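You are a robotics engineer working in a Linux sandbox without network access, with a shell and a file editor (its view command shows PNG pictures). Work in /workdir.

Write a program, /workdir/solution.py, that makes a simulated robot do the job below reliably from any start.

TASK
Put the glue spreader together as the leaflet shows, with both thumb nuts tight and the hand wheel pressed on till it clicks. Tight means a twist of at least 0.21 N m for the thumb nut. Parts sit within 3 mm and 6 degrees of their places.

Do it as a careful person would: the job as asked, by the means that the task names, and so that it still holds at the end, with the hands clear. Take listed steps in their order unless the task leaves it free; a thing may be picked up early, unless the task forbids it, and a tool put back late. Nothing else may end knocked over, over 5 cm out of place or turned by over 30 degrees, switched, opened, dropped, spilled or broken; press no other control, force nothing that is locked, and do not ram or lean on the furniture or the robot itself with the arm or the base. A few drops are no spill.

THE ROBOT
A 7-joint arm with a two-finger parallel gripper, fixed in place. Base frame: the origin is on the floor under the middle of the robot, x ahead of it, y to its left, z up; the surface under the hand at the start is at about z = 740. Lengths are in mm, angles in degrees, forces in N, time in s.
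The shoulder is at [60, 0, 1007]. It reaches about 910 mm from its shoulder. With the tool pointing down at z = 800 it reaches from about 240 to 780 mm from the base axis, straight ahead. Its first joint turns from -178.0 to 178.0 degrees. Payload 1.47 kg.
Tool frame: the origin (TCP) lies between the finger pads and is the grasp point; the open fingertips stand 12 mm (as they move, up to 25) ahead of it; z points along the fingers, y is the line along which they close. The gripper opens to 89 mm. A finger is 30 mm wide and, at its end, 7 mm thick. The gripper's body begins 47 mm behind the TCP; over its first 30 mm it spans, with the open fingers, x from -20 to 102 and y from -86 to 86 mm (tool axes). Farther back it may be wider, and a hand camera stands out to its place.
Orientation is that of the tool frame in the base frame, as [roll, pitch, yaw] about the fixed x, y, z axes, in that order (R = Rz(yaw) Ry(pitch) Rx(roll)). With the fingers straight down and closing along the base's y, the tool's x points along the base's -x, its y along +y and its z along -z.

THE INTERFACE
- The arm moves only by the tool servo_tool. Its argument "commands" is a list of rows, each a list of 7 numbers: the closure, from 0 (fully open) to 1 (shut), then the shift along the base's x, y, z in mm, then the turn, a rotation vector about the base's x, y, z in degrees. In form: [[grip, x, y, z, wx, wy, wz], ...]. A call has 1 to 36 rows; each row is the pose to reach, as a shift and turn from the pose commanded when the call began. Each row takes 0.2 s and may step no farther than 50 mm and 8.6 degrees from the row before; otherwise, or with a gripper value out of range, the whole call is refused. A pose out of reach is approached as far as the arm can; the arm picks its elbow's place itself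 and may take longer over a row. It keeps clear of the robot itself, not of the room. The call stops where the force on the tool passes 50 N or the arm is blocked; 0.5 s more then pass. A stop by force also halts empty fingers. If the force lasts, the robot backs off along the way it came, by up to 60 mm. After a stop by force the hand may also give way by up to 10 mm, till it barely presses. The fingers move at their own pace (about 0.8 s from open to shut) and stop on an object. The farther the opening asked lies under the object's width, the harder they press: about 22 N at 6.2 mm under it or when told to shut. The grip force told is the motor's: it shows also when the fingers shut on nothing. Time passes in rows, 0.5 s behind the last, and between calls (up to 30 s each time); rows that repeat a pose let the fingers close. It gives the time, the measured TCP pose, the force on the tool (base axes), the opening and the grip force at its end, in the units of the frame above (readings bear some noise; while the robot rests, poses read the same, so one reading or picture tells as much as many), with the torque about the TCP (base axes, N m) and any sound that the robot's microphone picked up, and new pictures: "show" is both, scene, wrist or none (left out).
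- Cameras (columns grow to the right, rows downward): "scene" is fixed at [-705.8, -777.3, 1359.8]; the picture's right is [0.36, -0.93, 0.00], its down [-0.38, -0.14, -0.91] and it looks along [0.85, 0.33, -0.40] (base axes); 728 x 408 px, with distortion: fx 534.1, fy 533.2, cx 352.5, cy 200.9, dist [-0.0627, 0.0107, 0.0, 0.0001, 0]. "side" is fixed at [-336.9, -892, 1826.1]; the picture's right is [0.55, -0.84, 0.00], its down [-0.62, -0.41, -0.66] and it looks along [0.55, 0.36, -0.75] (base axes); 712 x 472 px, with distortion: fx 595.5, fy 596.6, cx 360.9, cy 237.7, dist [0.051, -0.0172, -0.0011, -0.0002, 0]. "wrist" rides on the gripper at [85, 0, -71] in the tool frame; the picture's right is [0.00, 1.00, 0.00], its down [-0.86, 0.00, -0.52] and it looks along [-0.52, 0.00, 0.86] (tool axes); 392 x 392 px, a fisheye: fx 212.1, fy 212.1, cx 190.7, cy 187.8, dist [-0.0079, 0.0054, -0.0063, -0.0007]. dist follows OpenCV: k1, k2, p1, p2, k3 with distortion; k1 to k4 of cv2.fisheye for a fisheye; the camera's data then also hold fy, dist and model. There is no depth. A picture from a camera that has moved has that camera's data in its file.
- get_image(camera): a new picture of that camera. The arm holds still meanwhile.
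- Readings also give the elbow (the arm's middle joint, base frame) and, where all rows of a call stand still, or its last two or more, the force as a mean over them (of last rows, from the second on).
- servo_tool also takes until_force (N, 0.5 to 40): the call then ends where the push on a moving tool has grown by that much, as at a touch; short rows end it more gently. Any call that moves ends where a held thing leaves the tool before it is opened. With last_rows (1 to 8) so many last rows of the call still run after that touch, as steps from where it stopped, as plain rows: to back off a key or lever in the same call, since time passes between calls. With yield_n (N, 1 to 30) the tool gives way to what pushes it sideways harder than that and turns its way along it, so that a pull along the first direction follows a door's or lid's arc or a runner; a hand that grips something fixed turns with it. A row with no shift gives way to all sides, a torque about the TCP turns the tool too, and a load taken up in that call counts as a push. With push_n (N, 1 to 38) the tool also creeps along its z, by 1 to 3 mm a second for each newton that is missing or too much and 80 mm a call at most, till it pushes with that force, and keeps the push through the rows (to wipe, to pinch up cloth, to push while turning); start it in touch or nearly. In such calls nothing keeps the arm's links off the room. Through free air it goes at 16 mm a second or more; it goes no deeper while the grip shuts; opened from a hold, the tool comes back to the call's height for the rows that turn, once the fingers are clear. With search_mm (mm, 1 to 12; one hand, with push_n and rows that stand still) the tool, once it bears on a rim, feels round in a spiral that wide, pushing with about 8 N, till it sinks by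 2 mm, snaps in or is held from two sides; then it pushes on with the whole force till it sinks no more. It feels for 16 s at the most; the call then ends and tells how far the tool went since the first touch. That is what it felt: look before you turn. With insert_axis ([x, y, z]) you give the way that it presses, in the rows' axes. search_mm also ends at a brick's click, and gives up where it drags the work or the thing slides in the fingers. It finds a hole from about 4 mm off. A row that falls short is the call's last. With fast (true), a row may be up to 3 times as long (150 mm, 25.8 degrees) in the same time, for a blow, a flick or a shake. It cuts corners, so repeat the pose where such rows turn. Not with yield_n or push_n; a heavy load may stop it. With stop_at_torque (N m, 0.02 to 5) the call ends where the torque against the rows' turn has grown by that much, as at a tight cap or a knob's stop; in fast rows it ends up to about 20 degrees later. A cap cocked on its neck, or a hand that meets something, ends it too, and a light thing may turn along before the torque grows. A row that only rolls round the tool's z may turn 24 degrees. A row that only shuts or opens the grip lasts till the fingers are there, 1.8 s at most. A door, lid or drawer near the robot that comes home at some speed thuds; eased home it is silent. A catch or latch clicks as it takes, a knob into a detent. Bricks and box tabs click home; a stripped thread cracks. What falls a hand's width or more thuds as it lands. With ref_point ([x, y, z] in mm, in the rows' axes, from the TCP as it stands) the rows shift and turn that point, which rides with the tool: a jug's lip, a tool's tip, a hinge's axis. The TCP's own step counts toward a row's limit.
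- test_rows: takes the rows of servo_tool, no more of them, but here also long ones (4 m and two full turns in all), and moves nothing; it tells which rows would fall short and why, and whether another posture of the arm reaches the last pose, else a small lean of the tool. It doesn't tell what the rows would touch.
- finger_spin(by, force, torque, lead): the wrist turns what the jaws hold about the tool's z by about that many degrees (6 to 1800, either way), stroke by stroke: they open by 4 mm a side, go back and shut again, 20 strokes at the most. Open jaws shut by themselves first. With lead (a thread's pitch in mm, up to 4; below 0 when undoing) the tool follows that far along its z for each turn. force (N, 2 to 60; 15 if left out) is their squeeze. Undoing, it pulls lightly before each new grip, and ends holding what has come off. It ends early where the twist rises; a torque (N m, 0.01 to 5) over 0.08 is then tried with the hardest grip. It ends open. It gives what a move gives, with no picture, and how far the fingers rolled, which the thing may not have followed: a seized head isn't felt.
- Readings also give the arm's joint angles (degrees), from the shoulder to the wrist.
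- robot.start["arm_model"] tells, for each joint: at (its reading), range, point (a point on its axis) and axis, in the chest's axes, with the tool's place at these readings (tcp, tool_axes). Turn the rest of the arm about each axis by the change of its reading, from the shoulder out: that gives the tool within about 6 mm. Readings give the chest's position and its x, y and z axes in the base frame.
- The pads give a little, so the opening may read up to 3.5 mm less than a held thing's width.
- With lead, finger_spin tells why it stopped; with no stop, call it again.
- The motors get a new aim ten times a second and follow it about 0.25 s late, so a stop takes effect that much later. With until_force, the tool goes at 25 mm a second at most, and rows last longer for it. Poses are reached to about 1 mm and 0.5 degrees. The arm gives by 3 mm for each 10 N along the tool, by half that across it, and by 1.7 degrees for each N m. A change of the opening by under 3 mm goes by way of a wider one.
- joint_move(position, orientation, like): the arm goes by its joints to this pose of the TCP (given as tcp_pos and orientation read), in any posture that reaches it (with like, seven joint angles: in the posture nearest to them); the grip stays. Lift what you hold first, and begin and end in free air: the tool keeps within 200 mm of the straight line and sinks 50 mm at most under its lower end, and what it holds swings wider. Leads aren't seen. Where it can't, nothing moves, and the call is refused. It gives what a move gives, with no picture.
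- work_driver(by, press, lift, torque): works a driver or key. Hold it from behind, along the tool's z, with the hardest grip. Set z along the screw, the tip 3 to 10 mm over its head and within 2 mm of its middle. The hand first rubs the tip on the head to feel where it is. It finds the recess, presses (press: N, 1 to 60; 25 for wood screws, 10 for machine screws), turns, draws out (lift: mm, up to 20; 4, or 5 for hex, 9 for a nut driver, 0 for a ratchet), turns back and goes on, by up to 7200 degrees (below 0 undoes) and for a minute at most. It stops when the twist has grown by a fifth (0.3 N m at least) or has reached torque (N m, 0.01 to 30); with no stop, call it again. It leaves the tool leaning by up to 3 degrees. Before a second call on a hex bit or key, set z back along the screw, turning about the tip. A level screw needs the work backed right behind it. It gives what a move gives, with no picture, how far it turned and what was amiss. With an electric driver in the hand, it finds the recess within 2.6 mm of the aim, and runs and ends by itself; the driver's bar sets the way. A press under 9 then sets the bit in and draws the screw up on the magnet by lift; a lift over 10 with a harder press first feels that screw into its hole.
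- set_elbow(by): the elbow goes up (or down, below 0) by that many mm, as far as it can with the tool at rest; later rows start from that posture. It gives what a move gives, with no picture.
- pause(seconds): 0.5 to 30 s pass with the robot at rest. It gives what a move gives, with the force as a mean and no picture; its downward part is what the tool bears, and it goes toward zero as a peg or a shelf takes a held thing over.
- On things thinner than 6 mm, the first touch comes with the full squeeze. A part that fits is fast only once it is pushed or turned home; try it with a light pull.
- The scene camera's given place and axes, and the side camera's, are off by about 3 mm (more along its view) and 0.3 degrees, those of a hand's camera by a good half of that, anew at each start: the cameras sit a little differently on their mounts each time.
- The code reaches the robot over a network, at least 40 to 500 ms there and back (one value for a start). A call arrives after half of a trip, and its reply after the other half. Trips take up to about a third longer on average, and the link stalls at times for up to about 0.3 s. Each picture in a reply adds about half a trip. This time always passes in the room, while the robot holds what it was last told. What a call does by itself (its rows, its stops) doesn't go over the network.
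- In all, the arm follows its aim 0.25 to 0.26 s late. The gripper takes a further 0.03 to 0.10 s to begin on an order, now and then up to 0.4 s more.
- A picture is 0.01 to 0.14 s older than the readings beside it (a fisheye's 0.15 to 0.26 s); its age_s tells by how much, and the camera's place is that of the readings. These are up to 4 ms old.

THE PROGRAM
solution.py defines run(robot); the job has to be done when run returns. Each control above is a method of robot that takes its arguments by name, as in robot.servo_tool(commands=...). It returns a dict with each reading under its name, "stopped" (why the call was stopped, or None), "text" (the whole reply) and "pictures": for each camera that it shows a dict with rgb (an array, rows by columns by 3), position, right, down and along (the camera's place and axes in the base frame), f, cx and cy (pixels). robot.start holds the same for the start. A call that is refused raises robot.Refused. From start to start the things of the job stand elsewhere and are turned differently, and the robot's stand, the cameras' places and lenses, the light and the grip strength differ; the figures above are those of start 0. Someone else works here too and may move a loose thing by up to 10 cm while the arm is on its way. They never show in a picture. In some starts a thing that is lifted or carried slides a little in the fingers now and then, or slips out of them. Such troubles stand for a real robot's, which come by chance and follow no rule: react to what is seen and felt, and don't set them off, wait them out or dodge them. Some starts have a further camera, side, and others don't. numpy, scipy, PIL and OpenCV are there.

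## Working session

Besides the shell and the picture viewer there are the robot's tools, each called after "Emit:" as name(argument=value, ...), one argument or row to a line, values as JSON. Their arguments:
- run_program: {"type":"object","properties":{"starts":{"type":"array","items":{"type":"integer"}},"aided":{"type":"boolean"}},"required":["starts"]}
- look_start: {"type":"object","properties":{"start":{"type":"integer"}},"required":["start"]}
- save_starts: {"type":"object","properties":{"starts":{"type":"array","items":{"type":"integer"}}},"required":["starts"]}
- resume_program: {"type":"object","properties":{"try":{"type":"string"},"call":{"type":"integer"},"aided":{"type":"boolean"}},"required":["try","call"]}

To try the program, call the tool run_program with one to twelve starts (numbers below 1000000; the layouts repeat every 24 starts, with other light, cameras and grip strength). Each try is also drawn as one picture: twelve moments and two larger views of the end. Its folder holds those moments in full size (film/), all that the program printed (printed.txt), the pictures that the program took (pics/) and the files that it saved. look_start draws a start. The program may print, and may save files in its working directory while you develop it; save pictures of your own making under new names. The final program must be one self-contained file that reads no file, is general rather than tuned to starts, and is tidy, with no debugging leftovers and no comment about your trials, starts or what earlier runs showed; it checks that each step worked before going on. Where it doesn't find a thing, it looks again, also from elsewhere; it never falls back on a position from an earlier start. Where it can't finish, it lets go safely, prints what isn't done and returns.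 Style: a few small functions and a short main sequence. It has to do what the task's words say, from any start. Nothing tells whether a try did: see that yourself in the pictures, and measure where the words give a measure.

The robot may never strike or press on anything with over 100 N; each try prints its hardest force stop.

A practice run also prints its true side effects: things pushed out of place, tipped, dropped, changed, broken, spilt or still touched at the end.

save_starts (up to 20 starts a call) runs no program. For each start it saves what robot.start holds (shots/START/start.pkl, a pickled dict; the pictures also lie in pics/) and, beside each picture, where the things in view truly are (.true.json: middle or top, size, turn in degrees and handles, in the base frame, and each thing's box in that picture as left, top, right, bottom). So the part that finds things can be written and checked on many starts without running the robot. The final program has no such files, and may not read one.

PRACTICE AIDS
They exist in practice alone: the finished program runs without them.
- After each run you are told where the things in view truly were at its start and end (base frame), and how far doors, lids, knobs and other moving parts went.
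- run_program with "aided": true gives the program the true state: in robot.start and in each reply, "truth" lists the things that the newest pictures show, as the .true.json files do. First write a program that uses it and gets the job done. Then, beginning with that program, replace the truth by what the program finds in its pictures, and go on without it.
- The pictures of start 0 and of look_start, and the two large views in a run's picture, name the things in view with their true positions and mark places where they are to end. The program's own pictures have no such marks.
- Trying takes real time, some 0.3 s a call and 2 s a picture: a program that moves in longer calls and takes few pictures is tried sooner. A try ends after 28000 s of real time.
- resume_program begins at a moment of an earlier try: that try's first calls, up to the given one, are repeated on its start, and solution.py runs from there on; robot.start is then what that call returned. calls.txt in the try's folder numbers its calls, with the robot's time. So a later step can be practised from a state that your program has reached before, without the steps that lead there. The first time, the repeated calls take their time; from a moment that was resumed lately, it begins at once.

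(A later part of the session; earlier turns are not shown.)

```bash
cd /workdir && python3 dev/sum.py 018; grep -n "TROUBLE" runs/018_start25/log.txt | head -3; grep -A30 ">> draw_frame" runs/018_start25/log.txt | cut -c1-170 | grep -v picture | head -14; grep -A32 ">> insert pan" runs/018_start25/log.txt | cut -c1-200 | head -24;  tail -25 runs/018_start25/log.txt | head -12 | cut -c1-200
```

```text
018_start25 draw_frame | pan 6 13 21 
    !! the pan does not go in set_down set_down set_down set_down set_down
018_start28 | pan <x-0.1 z1.4 r1> *thud 
    !! the pan slipped out of the fingers find_astray inspect 
    !! something is in the way find_astray inspect 
    !! something is in the way find_astray inspect 0.42/t180 | pan park set_down park 
    !! the fingers did not close on the pan | pan park 
    !! the fingers did not close on the pan | pan park 
    !! the fingers did not close on the pan
018_start32 draw_frame | pan <x-2.1 z4.0 r-0> 0 (.67 0.9) | bras <x0.3 z0.5 r2> <x-1.8 z1.1 r-2> 2 (.72 0.5) | bras <x0.1 z0.2 r2> 0 (.67 1.1) | groo 0 (.59 0.7) | tall <x0.3 z2.9 r-1> 1 (.77 0.9) | tall <x0.1 z1.1 r0> <x-0.2 z-1.4 r-0> 2 (.63 1.8) | rubb 0 (.60 0.7) | brid 
    !! the bridge slipped out of the fingers find_astray inspect 0.50/t0 draw_frame | brid 6 <x2.2 z5.3 r5> 13 <x2.3 z-1.2 r4> 21 
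    !! the bridge does not go in set_down draw_frame | brid 0 (.89 0.7) | thum <x0.3 z0.4 r2> 1 T (.56 1.3) | thum 1 T (.56 0.5) | hand 
    !! the hand wheel has shifted in the fingers set_down draw_frame | hand <x-1.0 z1.5 r-2> 0 *snap (.29 0.8)
018_start35 | pan park <x1.4 z2.4 r5> set_down 
    !! the pan slipped out of the fingers find_astray inspect 0.33/t0 | pan <x-2.0 z0.6 r-1> 2 (.77 0.7) | bras <x-0.9 z3.6 r2> 1 (.90 0.4) | bras 
    !! the brass bearing slipped out of the fingers find_astray inspect 0.45/t0 | bras 0 (.86 0.9) | groo 0 (.60 0.5) | tall 0 (.62 2.4) | tall 0 (.67 0.7) | rubb 0 (.74 0.9) | brid *thud 
    !! the bridge slipped out of the fingers 
    !! the arm was stopped: stopped in row 1: the held thing left  find_astray inspect 0.62/t0 | brid 0 (.83 0.6) | thum <x1.3 z-0.5 r2> 1 T (.57 0.4) | thum 1 T (.57 0.7) | hand <x1.0 z6.5 r-2> 0 *snap (.56 0.8)
018_start36 | pan <x0.6 z0.8 r3> <x-0.9 z0.4 r-2> 1 (.50 1.7) | bras <x-1.5 z0.5 r-0> 1 (.51 1.4) | bras park set_down 1 (.84 0.5) | groo <x-0.9 z-1.2 r2> 0 (.67 0.6) | tall 1 (.68 0.5) | tall 3 (.70 1.1) | rubb 0 (.68 0.9) | brid 0 (.73 0.8) | thum 1 T (.59 0.7) | thum 1 T (.58 0.5) | hand 0 *snap (.57 1.1)
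018_start45 draw_frame | pan <x-2.1 z0.6 r-1> 6 <x0.6 z2.9 r2> 0 (.67 1.8) | bras <x-0.3 z1.1 r-0> 6 13 21 
    !! the brass bearing does not go in set_down | bras 0 (.62 0.9) | bras 0 (.86 0.9) | groo 6 6 (.59 1.5) | tall <x-3.1 z0.7 r-2> <x1.4 z3.3 r4> 10 11 (.78 0.9) | tall <x-1.3 z4.3 r2> 9 <x-4.7 z-0.3 r-4> 13 19 (.77 1.9) | rubb 1 (.66 1.6) | brid 0 (.88 0.7) | thum 1 T (.50 0.3) | thum 1 T (.55 0.6) | hand park set_down 
    !! the hand wheel is not where it was find_astray inspect 0.39/t90 | hand <x-2.1 z2.1 r9> set_down <x-2.2 z2.5 r10> set_down <x0.1 z-0.3 r2> 0 *snap (.57 1.0)
276:!! TROUBLE the pan does not go in
>> draw_frame -60
   #27 t=81 servo 21r g0.00 d[-78.2, -46.9, -0.1]  -> [488.3, 214.5, 949.9] F [0.5, 0.4, 0.1] w 88.6
   #29 t=82 servo 1r g0.03 d[0.0, 0.0, 0.0]  -> [488.5, 214.6, 950.0] F [0.4, 0.2, -0.2] w 85.7 mean force: [0.19, -0.1, -0.02]
   #30 t=85 servo 11r g0.03 d[0.2, -0.0, -39.6] {'until_force': 8} -> [489.5, 214.7, 910.7] F [-0.2, 0.5, 0.4] w 85.7
   #31 t=88 servo 13r g0.03 d[-0.1, -0.0, -45.1] {'until_force': 8} -> [488.9, 214.4, 864.8] F [-0.2, -0.1, 0.0] w 85.7
   #32 t=90 servo 1r g1.00 d[0.0, 0.0, 0.0]  -> [489.1, 214.7, 865.3] F [-0.8, 2.2, 0.6] w 74.0 mean force: [-0.49, 1.68, -0.02]
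   #33 t=94 servo 18r g1.00 d[-52.0, -29.4, 0.0]  -> [443.6, 187.1, 865.9] F [14.5, 8.5, -0.4] w 74.4
>> release
   #34 t=96 servo 1r g0.07 d[0.0, 0.0, 0.0]  -> [443.7, 187.1, 865.9] F [0.1, 0.1, 0.0] w 81.9 mean force: [-0.15, 0.43, -0.16]
   #35 t=99 servo 13r g0.07 d[4.6, 1.1, 45.4] {'until_force': 8} -> [441.5, 185.8, 910.5] F [0.8, 0.1, 0.5] w 81.9
>> survey
   #36 t=100 servo 1r g0.07 d[-1.6, -0.7, 39.3]  -> [440.7, 185.6, 950.1] F [0.4, 0.5, 0.2] w 81.9
   #37 t=102 servo 9r g0.07 d[48.6, -180.2, 69.9]  -> [488.9, 4.2, 1020.1] F [0.3, 0.2, -0.3] w 81.9
   #39 t=104 servo 7r g0.07 d[130.1, 1.9, -0.0]  -> [619.4, 9.0, 1019.3] F [0.1, -0.3, 0.7] w 81.9
>> insert pan
   #66 t=165 servo 12r g1.00 d[0.3, -0.0, 161.1]  -> [289.3, 429.6, 975.5] F [0.7, 0.9, -1.0] w 2.9
   #67 t=169 servo 18r g1.00 d[185.2, -192.2, -1.0]  -> [473.7, 237.0, 973.4] F [-0.4, -0.5, -0.5] w 2.9
   #68 picture
  held pan match0 0.46 best 0.47(1) shift [0.01 0.   0.  ] turn [-0.    0.12  0.01]
  fit[insert] ['frame'] match 0.30 moved [-0.45  0.2   0.  ] [0.   0.   0.41] at [520.83 233.31 740.  ] 31.7
   #69 t=178 servo 36r g1.00 d[0.0, 0.0, -161.1] {'until_force': 6} -> [474.1, 237.7, 812.6] F [-0.3, -0.7, -0.6] w 2.9
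>> feel_in 2.5 5
   #70 t=180 servo 5r g1.00 d[0.0, 0.0, 0.0]  -> [474.0, 237.8, 812.4] F [0.3, 0.2, 0.3] w 2.9 mean force: [-0.05, 0.3, -0.65]
   #71 t=181 servo 1r g1.00 d[0.0, -0.1, -0.0]  -> [474.0, 237.8, 812.4] F [0.0, -0.3, -0.5] w 2.9
   #72 t=183 servo 13r g1.00 d[0.0, -0.0, -12.0] {'until_force': 5} -> [473.4, 237.5, 807.1] F [-0.2, 0.6, 0.1] w 2.9 stopped in row 10: TOUCH
   #73 t=185 servo 5r g1.00 d[0.0, -0.0, -1.5]  -> [473.5, 237.5, 807.0] F [-0.4, 0.4, 2.9] w 2.9 mean force: [0.05, 0.07, 2.53]
   #74 t=186 servo 1r g1.00 d[0.1, -0.0, 3.8]  -> [474.0, 237.0, 809.6] F [-0.6, -0.7, -0.1] w 2.9
   #75 t=188 servo 11r g1.00 d[0.0, 0.1, -9.1] {'until_force': 5} -> [474.3, 237.8, 806.8] F [-0.7, 0.4, 0.3] w 2.9 stopped in row 9: TOUCH
   #76 t=190 servo 5r g1.00 d[0.0, -0.0, -1.5]  -> [474.4, 238.0, 806.7] F [-0.8, 0.3, 4.0] w 2.9 mean force: [-0.77, -0.55, 3.67]
   #77 t=191 servo 1r g1.00 d[0.3, -0.4, 3.8]  -> [474.1, 236.9, 809.0] F [-0.1, -1.0, -0.5] w 2.9
   #78 t=193 servo 10r g1.00 d[0.1, 0.0, -8.8] {'until_force': 5} -> [474.1, 237.9, 807.1] F [-0.6, -0.3, 0.6] w 2.9 stopped in row 7: TOUCH
   #79 t=194 servo 5r g1.00 d[0.0, -0.0, -1.5]  -> [474.6, 237.0, 807.0] F [-0.8, 1.0, 2.4] w 2.9 mean force: [-0.47, 0.71, 2.54]
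   #80 t=195 servo 1r g1.00 d[-1.0, 0.5, 3.8]  -> [473.1, 237.6, 809.6] F [-0.3, 0.5, -1.3] w 2.9
   #81 t=197 servo 11r g1.00 d[0.1, -0.0, -9.1] {'until_force': 5} -> [472.9, 237.5, 806.8] F [0.3, 0.1, 0.3] w 2.9 stopped in row 7: TOUCH
   #82 t=199 servo 5r g1.00 d[0.0, -0.0, -1.5]  -> [473.0, 237.6, 806.8] F [-0.2, -0.3, 2.9] w 2.9 mean force: [0.01, -0.01, 2.38]
   #83 t=200 servo 1r g1.00 d[1.5, 0.5, 3.8]  -> [474.3, 238.2, 809.6] F [-0.2, -0.3, -0.9] w 2.9
   #84 t=202 servo 10r g1.00 d[0.1, -0.0, -8.9] {'until_force': 5} -> [474.6, 238.7, 806.8] F [-0.3, 0.0, 0.7] w 2.9 stopped in row 7: TOUCH
   #85 t=204 servo 5r g1.00 d[0.0, -0.0, -1.5]  -> [474.7, 238.8, 806.8] F [0.2, 0.2, 2.6] w 2.9 mean force: [-0.19, 0.06, 2.41]
    try: r=g(*a,**k)
           ~^^^^^^^^
  File "solution.py", line 1165, in get_clear
    cell.touch(above(arm.pose, apply(inv(cell.grip.tool), cell.held.shape.corners)), force=20)
    ~~~~~~~~~~^^^^^^^^^^^^^^^^^^^^^^^^^^^^^^^^^^^^^^^^^^^^^^^^^^^^^^^^^^^^^^^^^^^^^^^^^^^^^^^^
  File "solution.py", line 718, in touch
    stopped = self.arm.line(target, step, until_force=force)
  File "solution.py", line 629, in line
    return self.along(lambda s: between(start, target, s), step, **options)
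           ~~~~~~~~~~^^^^^^^^^^^^^^^^^^^^^^^^^^^^^^^^^^^^^^^^^^^^^^^^^^^^^^
  File "solution.py", line 625, in along
    return self.follow([way(s) for s in np.cumsum(pace) / pace.sum()], **options)
```

View /workdir/runs/018_start28/film.png

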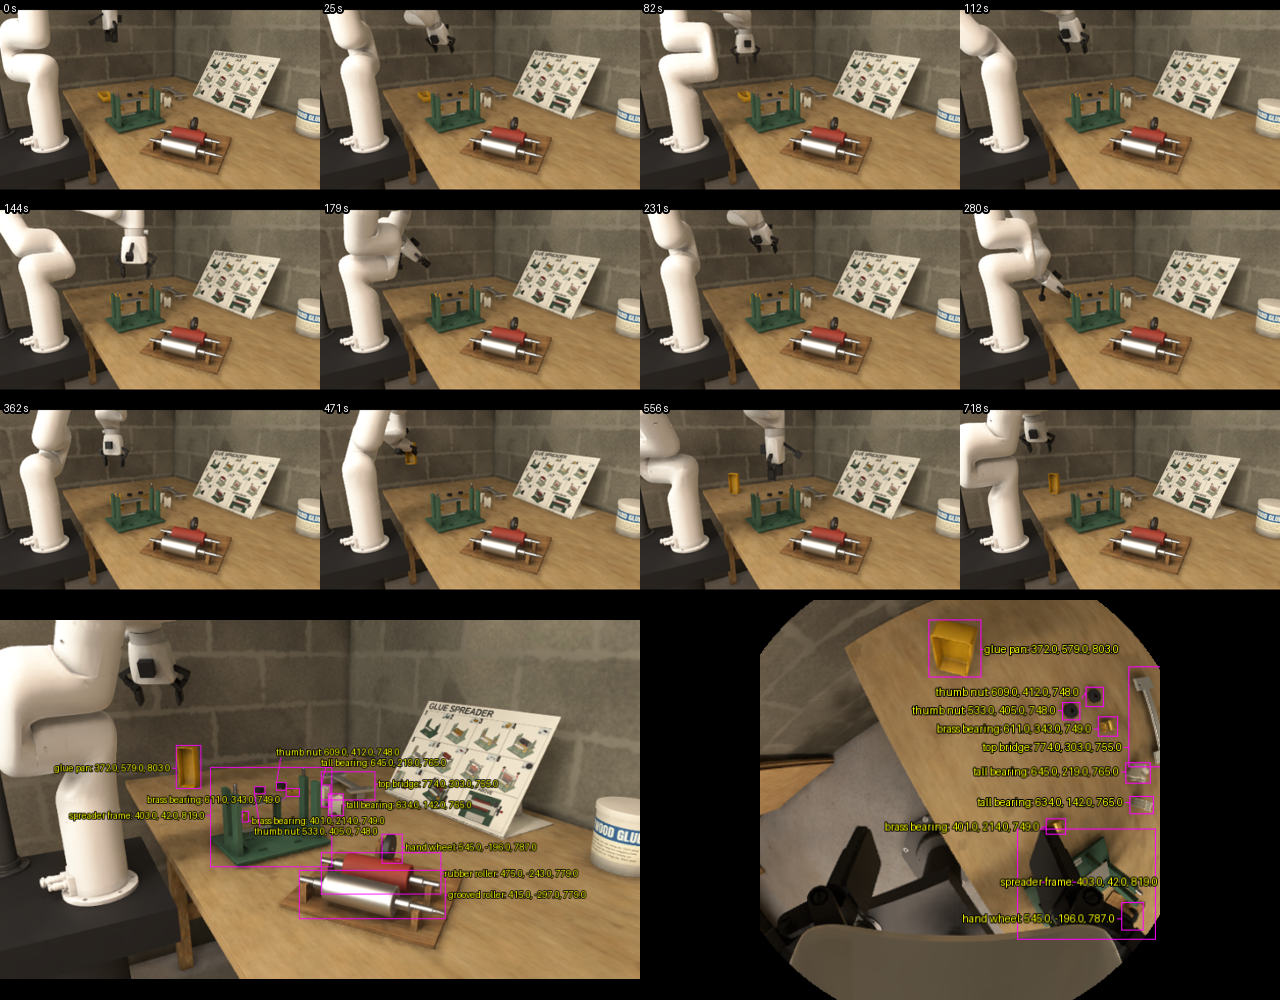

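```bash
cd /workdir && wc -l src/*.py dev/*.py && cat src/10_geometry.py src/20_shapes.py src/30_parts.py
```

```text
    72 src/10_geometry.py
   112 src/20_shapes.py
   155 src/30_parts.py
   153 src/40_vision.py
    50 src/45_find.py
   114 src/50_arm.py
   108 src/60_cell.py
   111 src/70_plan.py
   179 src/75_survey.py
   122 src/80_hand.py
   177 src/90_job.py
     8 dev/crops.py
    84 dev/dimfit.py
    11 dev/ex1.py
    29 dev/ex2.py
    13 dev/ex3.py
    22 dev/ex4.py
    23 dev/ex5.py
    15 dev/ex6.py
    16 dev/ex7.py
    63 dev/exlib.py
    20 dev/fit_frame.py
    45 dev/fit_parts.py
    29 dev/geo.py
    29 dev/held.py
    78 dev/hook.py
    10 dev/kin0.py
    41 dev/lay.py
    15 dev/lib.py
    14 dev/mont.py
    22 dev/replay.py
    11 dev/sub.py
    21 dev/sum.py
    25 dev/t.py
    16 dev/t2.py
    13 dev/t3.py
    15 dev/t4.py
    16 dev/t5.py
    13 dev/t6.py
    14 dev/t7.py
    14 dev/taps.py
    20 dev/tr.py
  2118 total
import functools
import itertools
from collections import namedtuple

import cv2
import numpy as np
from scipy.spatial.transform import Rotation

# ---------------------------------------------------------------- geometry

X, Y, Z = np.eye(3)


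def rot(vector):
    """Rotation matrix of a rotation vector in degrees."""
    return cv2.Rodrigues(np.radians(np.asarray(vector, float)))[0]


def rot_vector(matrix):
    return np.degrees(Rotation.from_matrix(matrix).as_rotvec())


def pose(position=(0, 0, 0), turn=(0, 0, 0)):
    """4x4 pose from a position and a rotation vector or matrix."""
    result = np.eye(4)
    result[:3, :3] = rot(turn) if np.ndim(turn) == 1 else turn
    result[:3, 3] = position
    return result


def inv(T):
    return pose(-T[:3, :3].T @ T[:3, 3], T[:3, :3].T)


def apply(T, points):
    return np.asarray(points, float) @ T[:3, :3].T + T[:3, 3]


def shifted(T, shift):
    return pose(T[:3, 3] + shift, T[:3, :3])


def turned(T, turn, about=None):
    """T turned by a rotation vector in base axes, about a point or its own origin."""
    about = T[:3, 3] if about is None else np.asarray(about, float)
    return pose(about, turn) @ shifted(T, -about)


def norm(v):
    return np.linalg.norm(v, axis=-1)


def unit(v):
    return v / (np.linalg.norm(v, axis=-1, keepdims=True) + 1e-12)


def bearing_of(v):
    return np.degrees(np.arctan2(v[1], v[0]))


def heading(angle):
    return rot(Z * angle)[:, 0]


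def wrap(angle, period=360):
    return (angle + period / 2) % period - period / 2


def angle_between(a, b):
    return np.degrees(np.arccos(np.clip(unit(a) @ unit(b), -1, 1)))


# ---------------------------------------------------------------- shapes

class Solid:
    """Convex body between two rings of corners; a smooth one shows only its outline."""

    def __init__(self, low, high, smooth=False, drawn=True):
        middle = (low.mean(0) + high.mean(0)) / 2
        after, high_after = np.roll(low, -1, 0), np.roll(high, -1, 0)
        sides = unit(np.cross(after - low, high - low))
        sides *= np.sign(((low - middle) * sides).sum(1))[:, None]
        cap = np.tile(unit(high.mean(0) - low.mean(0)), (len(low), 1))
        self.normals = np.r_[sides, cap[:1], -cap[:1]]
        self.offsets = (self.normals * np.r_[low, high[:1], low[:1]]).sum(1)
        self.corners = np.r_[low, high]
        self.skin = np.concatenate([self.corners, (low + high) / 2, (low + after) / 2, (high + high_after) / 2])
        self.edges = [(low, after, sides, -cap, False), (high, high_after, sides, cap, False),
                      (low, high, sides, np.roll(sides, 1, 0), smooth)] if drawn else []

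    def depth(self, points):
        """How far points lie inside (below 0: outside)."""
        return (self.offsets - points @ self.normals.T).min(-1)

    def crossing(self, origin, rays):
        """Where the rays origin + t * ray enter and leave the body."""
        rate = rays @ self.normals.T
        t = (self.offsets - origin @ self.normals.T) / np.where(abs(rate) < 1e-9, 1e-9, rate)
        return np.where(rate <= -1e-9, t, -np.inf).max(1), np.where(rate > -1e-9, t, np.inf).min(1)


def ring(centre, radius, axis=2, corners=48, arc=(0, 360)):
    angles = np.radians(np.linspace(*arc, corners + 1))
    flat = np.c_[radius * np.cos(angles), radius * np.sin(angles), 0 * angles]
    return np.roll(flat, axis + 1, 1) + centre


def box(xs, ys, zs, drawn=True):
    outline = [(xs[i], ys[j]) for i, j in ((0, 0), (1, 0), (1, 1), (0, 1))]
    return Solid(*(np.c_[outline, np.full(4, z)].astype(float) for z in zs), drawn=drawn)


def rod(axis, span, radius, at=(0, 0, 0), end_radius=None, corners=48):
    ends = [np.add(at, np.eye(3)[axis] * s) for s in span]
    radii = radius, end_radius or radius
    return Solid(*(ring(e, r, axis, corners)[:-1] for e, r in zip(ends, radii)), smooth=corners > 12)


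def mark(line, normal):
    """A line on a face, such as the rim of a hole."""
    normals = np.tile(normal, (len(line) - 1, 1)).astype(float)
    return line[:-1], line[1:], normals, normals, False


class Shape:
    """A part as a set of solids, with points spread along its edges."""

    def __init__(self, solids, marks=(), step=3.0):
        self.solids = solids
        groups = [(e, s) for s in solids for e in s.edges] + [(m, None) for m in marks]
        columns = []
        for (start, end, left, right, smooth), owner in groups:
            length = norm(end - start)
            count = np.maximum(1, np.round(length / step)).astype(int)
            edge = np.repeat(np.arange(len(count)), count)
            share = np.concatenate([(np.arange(n) + 0.5) / n for n in count])
            points = start[edge] + share[:, None] * (end - start)[edge]
            free = np.ones(len(edge), bool)
            for other in solids:
                if owner is not None and other is not owner:
                    free &= other.depth(points) < -0.2
            free &= (length[edge] > step / 2) | (edge % max(1, int(step / length.mean())) == 0)
            columns.append([c[free] for c in (points, unit(end - start)[edge], left[edge], right[edge],
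                                              np.full(len(edge), smooth))])
        self.points, self.tangents, self.left, self.right, self.smooth = map(np.concatenate, zip(*columns))
        self.corners = np.concatenate([s.corners for s in solids])
        self.middle, self.half = (self.corners.min(0) + self.corners.max(0)) / 2, np.ptp(self.corners, axis=0) / 2
        self.radius = norm(self.corners - self.middle).max()
        probes = np.concatenate([self.corners, self.points])
        self.probes = probes[np.unique(np.round(probes / 4), axis=0, return_index=True)[1]]

    def touches(self, points, margin):
        for axis in range(3):
            points = points[abs(points[..., axis] - self.middle[axis]) < self.half[axis] + margin]
        return len(points) > 0 and any(solid.depth(points).max() > -margin for solid in self.solids)

    def hides(self, eye, points, margin=1.0):
        """Which points the shape hides from the eye (all in the shape's axes)."""
        rays = points - eye
        hidden, length = np.zeros(len(points), bool), norm(rays)
        if not (norm(np.cross(self.middle - eye, rays)) < self.radius * length).any():
            return hidden
        for solid in self.solids:
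            enter, leave = solid.crossing(eye, rays)
            hidden |= ((np.minimum(leave, 1) - enter) * length > margin) & (enter > 0)
        return hidden

    def seen_from(self, eye):
        """Indices of the edge points that an eye sees."""
        rays = unit(eye - self.points)
        left, right = (rays * self.left).sum(1), (rays * self.right).sum(1)
        shown = np.flatnonzero(np.where(self.smooth, left * right < 0, np.maximum(left, right) > 0.05))
        return shown[~self.hides(eye, self.points[shown], np.where(self.smooth[shown], 6, 1))]


def collide(a, at_a, b, at_b, margin):
    """Whether two shapes come within a margin of each other; the first may have many poses."""
    a_in_b = inv(at_b) @ np.reshape(at_a, (-1, 4, 4))
    a_in_b = a_in_b[norm(a_in_b[:, :3] @ [*a.middle, 1] - b.middle) < a.radius + b.radius + margin]
    turns, shifts = a_in_b[:, :3, :3], a_in_b[:, None, :3, 3]
    return len(a_in_b) > 0 and (a.touches((b.probes - shifts) @ turns, margin)
                                or b.touches(a.probes @ turns.transpose(0, 2, 1) + shifts, margin))


# ---------------------------------------------------------------- the parts
# The frame's axes: x along the rollers toward the hand wheel, y away from the feed table,
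# z up from the bench. All other parts have their x along the frame's x when they are fitted.

BENCH = 740.0
POST_X, POST_TOP, STUD_Y, STUD_TOP = 90.3, 137.5, 25.0, 157.0
SIDES = (1, -1)


def frame_shape():
    solids = [box((-108, 108), (-98, 60), (0, 12)), box((-62, 62), (-97, -56), (77, 80.3))]
    for s in SIDES:
        xs = (s * (POST_X - 5.9), s * (POST_X + 5.9))
        solids += [box(xs, (t * 13.7, t * 37), (12, POST_TOP)) for t in SIDES]
        solids += [box(xs, (-13.7, 13.7), (12, 40)), box((s * 45, s * 55), (-89.7, -66.6), (12, 77)),
                   rod(2, (POST_TOP, STUD_TOP), 3.9, (s * POST_X, s * STUD_Y, 0), corners=24)]
    return Shape(solids)


def pan_shape():
    solids = [box((-61, 61), (-27, 27), (0, 2), drawn=False)]
    for s in SIDES:
        solids += [box((-58, 58), (s * 27, s * 29), (0, 32)), box((s * 61, s * 63), (-24, 24), (0, 32))]
    return Shape(solids)


def bearing_shape(height):
    solids, marks = [box((-10.6, 10.6), (-6.7, 6.7), (1, height - 6.7), drawn=False)], []
    for s in SIDES:
        solids += [box((s * 6.7, s * 10.6), (t * 6.7, t * 17), (0, height)) for t in SIDES]
        solids += [box((-6.7, 6.7), (s * 6.7, s * 13), (0, height))]
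        marks += [mark(ring((s * 10.6, 0, height), 6.7, 0, 12, (180, 360)), X * s),
                  mark(ring((s * 10.6, 0, 0), 6.7, 0, 12, (0, 180)) * (1, 1, height > 30), X * s)]
    return Shape(solids, marks, step=1.5)


def roller_shape(driven):
    solids = [rod(0, (-55, 55), 23.9), rod(0, (-104, -78), 5.9), rod(0, (78, 112 if driven else 104), 5.9)]
    solids += [rod(0, (s * 55, s * 78), 8.9) for s in SIDES] + [rod(0, (112, 128), 3.9)] * driven
    return Shape(solids)


def bridge_shape():
    solids, marks = [box((-75.5, 75.5), (-11.5, 11.5), (22, 30))], []
    for s in SIDES:
        solids += [box((s * 75.5, s * 105), (-36.8, 36.8), (22, 30)), box((s * 85, s * 96), (-12, 12), (0, 22))]
        marks += [mark(ring((s * POST_X, s * STUD_Y, 30), 5.1, corners=16), Z)]
    return Shape(solids, marks)


def nut_shape():
    knob = Solid(*(ring(Z * z, 15, corners=10, arc=(18, 378))[:-1] for z in (5.8, 17)))
    return Shape([knob, rod(2, (0, 5.8), 8.5)], [mark(ring(Z * 17, 4.7, corners=16), Z)], step=1.5)


def wheel_shape():
    knob = -20 * Z
    return Shape([rod(0, (-5.5, 5.5), 28), rod(0, (-10, -5.5), 10), rod(0, (5.5, 15), 2.5, knob, 5),
                  rod(0, (15, 23.5), 5, knob)], step=2)


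def leaflet_shape():
    side = np.array([(0, 0, 0), (0, 111, 275), (0, 130, 0)], float)
    sheet = np.array([side[j] + 210 * s * X for j, s in ((0, 1), (1, 1), (1, -1), (0, -1), (0, 1))])
    return Shape([Solid(side - 210 * X, side + 210 * X, drawn=False)], [mark(sheet, unit(Z * 111 - Y * 275))], step=8)


def rack_shape():
    rests = [box((s * 85, s * 95), (y - 12, y + 12), (8, 40)) for s in SIDES for y in (0, -80)]
    return Shape([box((-125, 125), (-116, 124), (0, 8)), box((-32, -22), (69, 99), (8, 62)), *rests], step=5)


def grips(sites, holds, spins=(0,)):
    """Tool poses all round a part, in its axes.

    A site is (point, closing axis, width, cost); a hold says how far the fingertips reach past it and aside of it."""
    result = []
    for (point, closing, width, cost), tilt, side in itertools.product(sites, np.arange(-180, 180, 7.5), SIDES):
        along, across = rot(closing * tilt) @ -Z, closing * side
        at_site = pose(point, np.c_[np.cross(across, along), across, along])
        for (bite, aside), spin in itertools.product(holds, spins):
            tool = pose(turn=X * spin) @ at_site @ pose((aside, 0, bite - tip_reach(width)))
            result.append(Grip(tool, width, cost + (holds[0][0] - bite) / 6 + (aside / 6) ** 2))
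    return result


def tip_reach(opening):
    """How far the fingertips stand ahead of the TCP."""
    return np.sqrt(55.0 ** 2 - (opening / 2 - 9) ** 2) - 30


@functools.cache
def hand_shape(opening):
    """The gripper with its camera, in tool axes."""
    def slab(xs, ys, z):
        return box(xs, ys, (z, z + 1)).corners[:4]

    tip, pad = tip_reach(opening), opening / 2
    solids = [Solid(slab((-20, 29), (-50, 50), -46), slab((-38, 38), (-50, 50), -150)),
              rod(2, (-260, -150), 48, corners=12), box((-58, -25), (-17, 17), (-117, -75)),
              box((75, 111), (-15, 15), (-96, -60)), box((38, 75), (-6, 6), (-122, -88))]
    for s in SIDES:
        def span(inner, outer):
            return s * (pad + inner), s * (pad + outer)
        solids += [Solid(slab((-15, 15), span(0, 7), tip), slab((-15, 15), span(0, 13), tip - 37)),
                   Solid(slab((-15, 15), span(3, 19), tip - 37), slab((-15, 15), span(3, 48), tip - 68))]
    return Shape(solids, step=6)


Grip = namedtuple("Grip", "tool width cost")
# twins: the poses in which a part looks the same; rests: the turns in which it can lie, the usual one first
Part = namedtuple("Part", "shape colour count twins rests grips", defaults=(1, [np.eye(4)], [0 * X], []))
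LOOSE_GRIP = 20  # grips that cost this much only serve to move a part about the bench
HALF_TURNS = [pose(turn=Z * a) for a in (0, 180)]
SPINS = [pose(turn=X * a) for a in range(0, 360, 10)]
ANY_SIDE = [0 * X, 90 * X, 90 * Y, 180 * X]
SMALL_HOLDS = [(5, 0), (1, 0), *itertools.product((5, 1), (-12, -6, 6, 12))]
PAN_SITES = ([((x, s * 28, 24), Y, 2, 1 + abs(x) / 30) for x in (0, 38, -38) for s in SIDES]
             + [((s * 62, 0, 24), X, 2, 3) for s in SIDES] + [((x, 0, 24), Y, 58, abs(x) / 30) for x in (0, 38, -38)]
             + [((x, 0, 8), Y, 58, LOOSE_GRIP) for x in (0, 50, -50)])
BRIDGE_SITES = ([((x, 0, 26), Y, 23, abs(x) / 15) for x in (0, 25, -25, 50, -50)]
                + [((s * POST_X, t * 29, 26), X, 29.5, 8) for s in SIDES for t in SIDES])
ROLLER_GRIPS = grips([((x, 0, 0), Y, 48, abs(x) / 5) for x in (0, 10, -10)], [(9, 0), (6, 0)])


def bearing_sites(height):
    point = (0, 0, height)
    return [(point, X, 21.2, 0), (point, Y, 34, 1), *((point, unit(X + s * Y), 39, LOOSE_GRIP) for s in SIDES)]


PARTS = {
    "leaflet": Part(leaflet_shape(), "white"),
    "rack": Part(rack_shape(), "wood"),
    "frame": Part(frame_shape(), "green", grips=grips([((s * POST_X, 0, 112), Y, 74, 0) for s in SIDES], [(4, 0), (0, 0)])),
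    "pan": Part(pan_shape(), "yellow", 1, HALF_TURNS, ANY_SIDE, grips(PAN_SITES, [(0, 0), (-2, 0)])),
    "bridge": Part(bridge_shape(), "pale", 1, HALF_TURNS, [0 * X, 42 * X, 90 * X, 180 * X], grips(BRIDGE_SITES, [(9, 0), (5, 0), (1, 0)])),
    "rubber roller": Part(roller_shape(False), "red", 1, [h @ s for h in HALF_TURNS for s in SPINS], grips=ROLLER_GRIPS),
    "grooved roller": Part(roller_shape(True), "pale", 1, SPINS, grips=ROLLER_GRIPS),
    "hand wheel": Part(wheel_shape(), "dark", rests=[0 * Y, -90 * Y, 113 * Y],
                       grips=grips([((x, 0, 0), Y, 56, abs(x) / 6) for x in (0, 4, 8)], [(10, 0), (4, 0)], range(0, 180, 15))),
    "tall bearing": Part(bearing_shape(50), "pale", 2, [h @ f for h in HALF_TURNS for f in (pose(), pose(50 * Z, 180 * X))],
                         ANY_SIDE[:3], grips(bearing_sites(42), [(9, 0), (6, 0), (2, 0), (2, 7), (2, -7)])),
    "brass bearing": Part(bearing_shape(18), "yellow", 2, HALF_TURNS, ANY_SIDE, grips(bearing_sites(11), SMALL_HOLDS)),
    "thumb nut": Part(nut_shape(), "dark", 2, [pose(turn=Z * a) for a in range(0, 360, 36)], [0 * X, 90 * Y, 180 * X],
                      grips([((0, 0, 11), X, 28.5, 0)], SMALL_HOLDS)),
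}
IN_RACK = {"rubber roller": pose((0, 0, 39)), "grooved roller": pose((0, -80, 39)), "hand wheel": pose((-7, 84, 47))}


def resting(name, turn, yaws):
    """The poses of a part that lies on the bench with this turn, its middle over the origin."""
    shape, poses = PARTS[name].shape, [pose(turn=rot(Z * yaw) @ rot(turn)) for yaw in yaws]
    return [shifted(T, (*-apply(T, shape.middle)[:2], BENCH - apply(T, shape.corners)[:, 2].min())) for T in poses]
```

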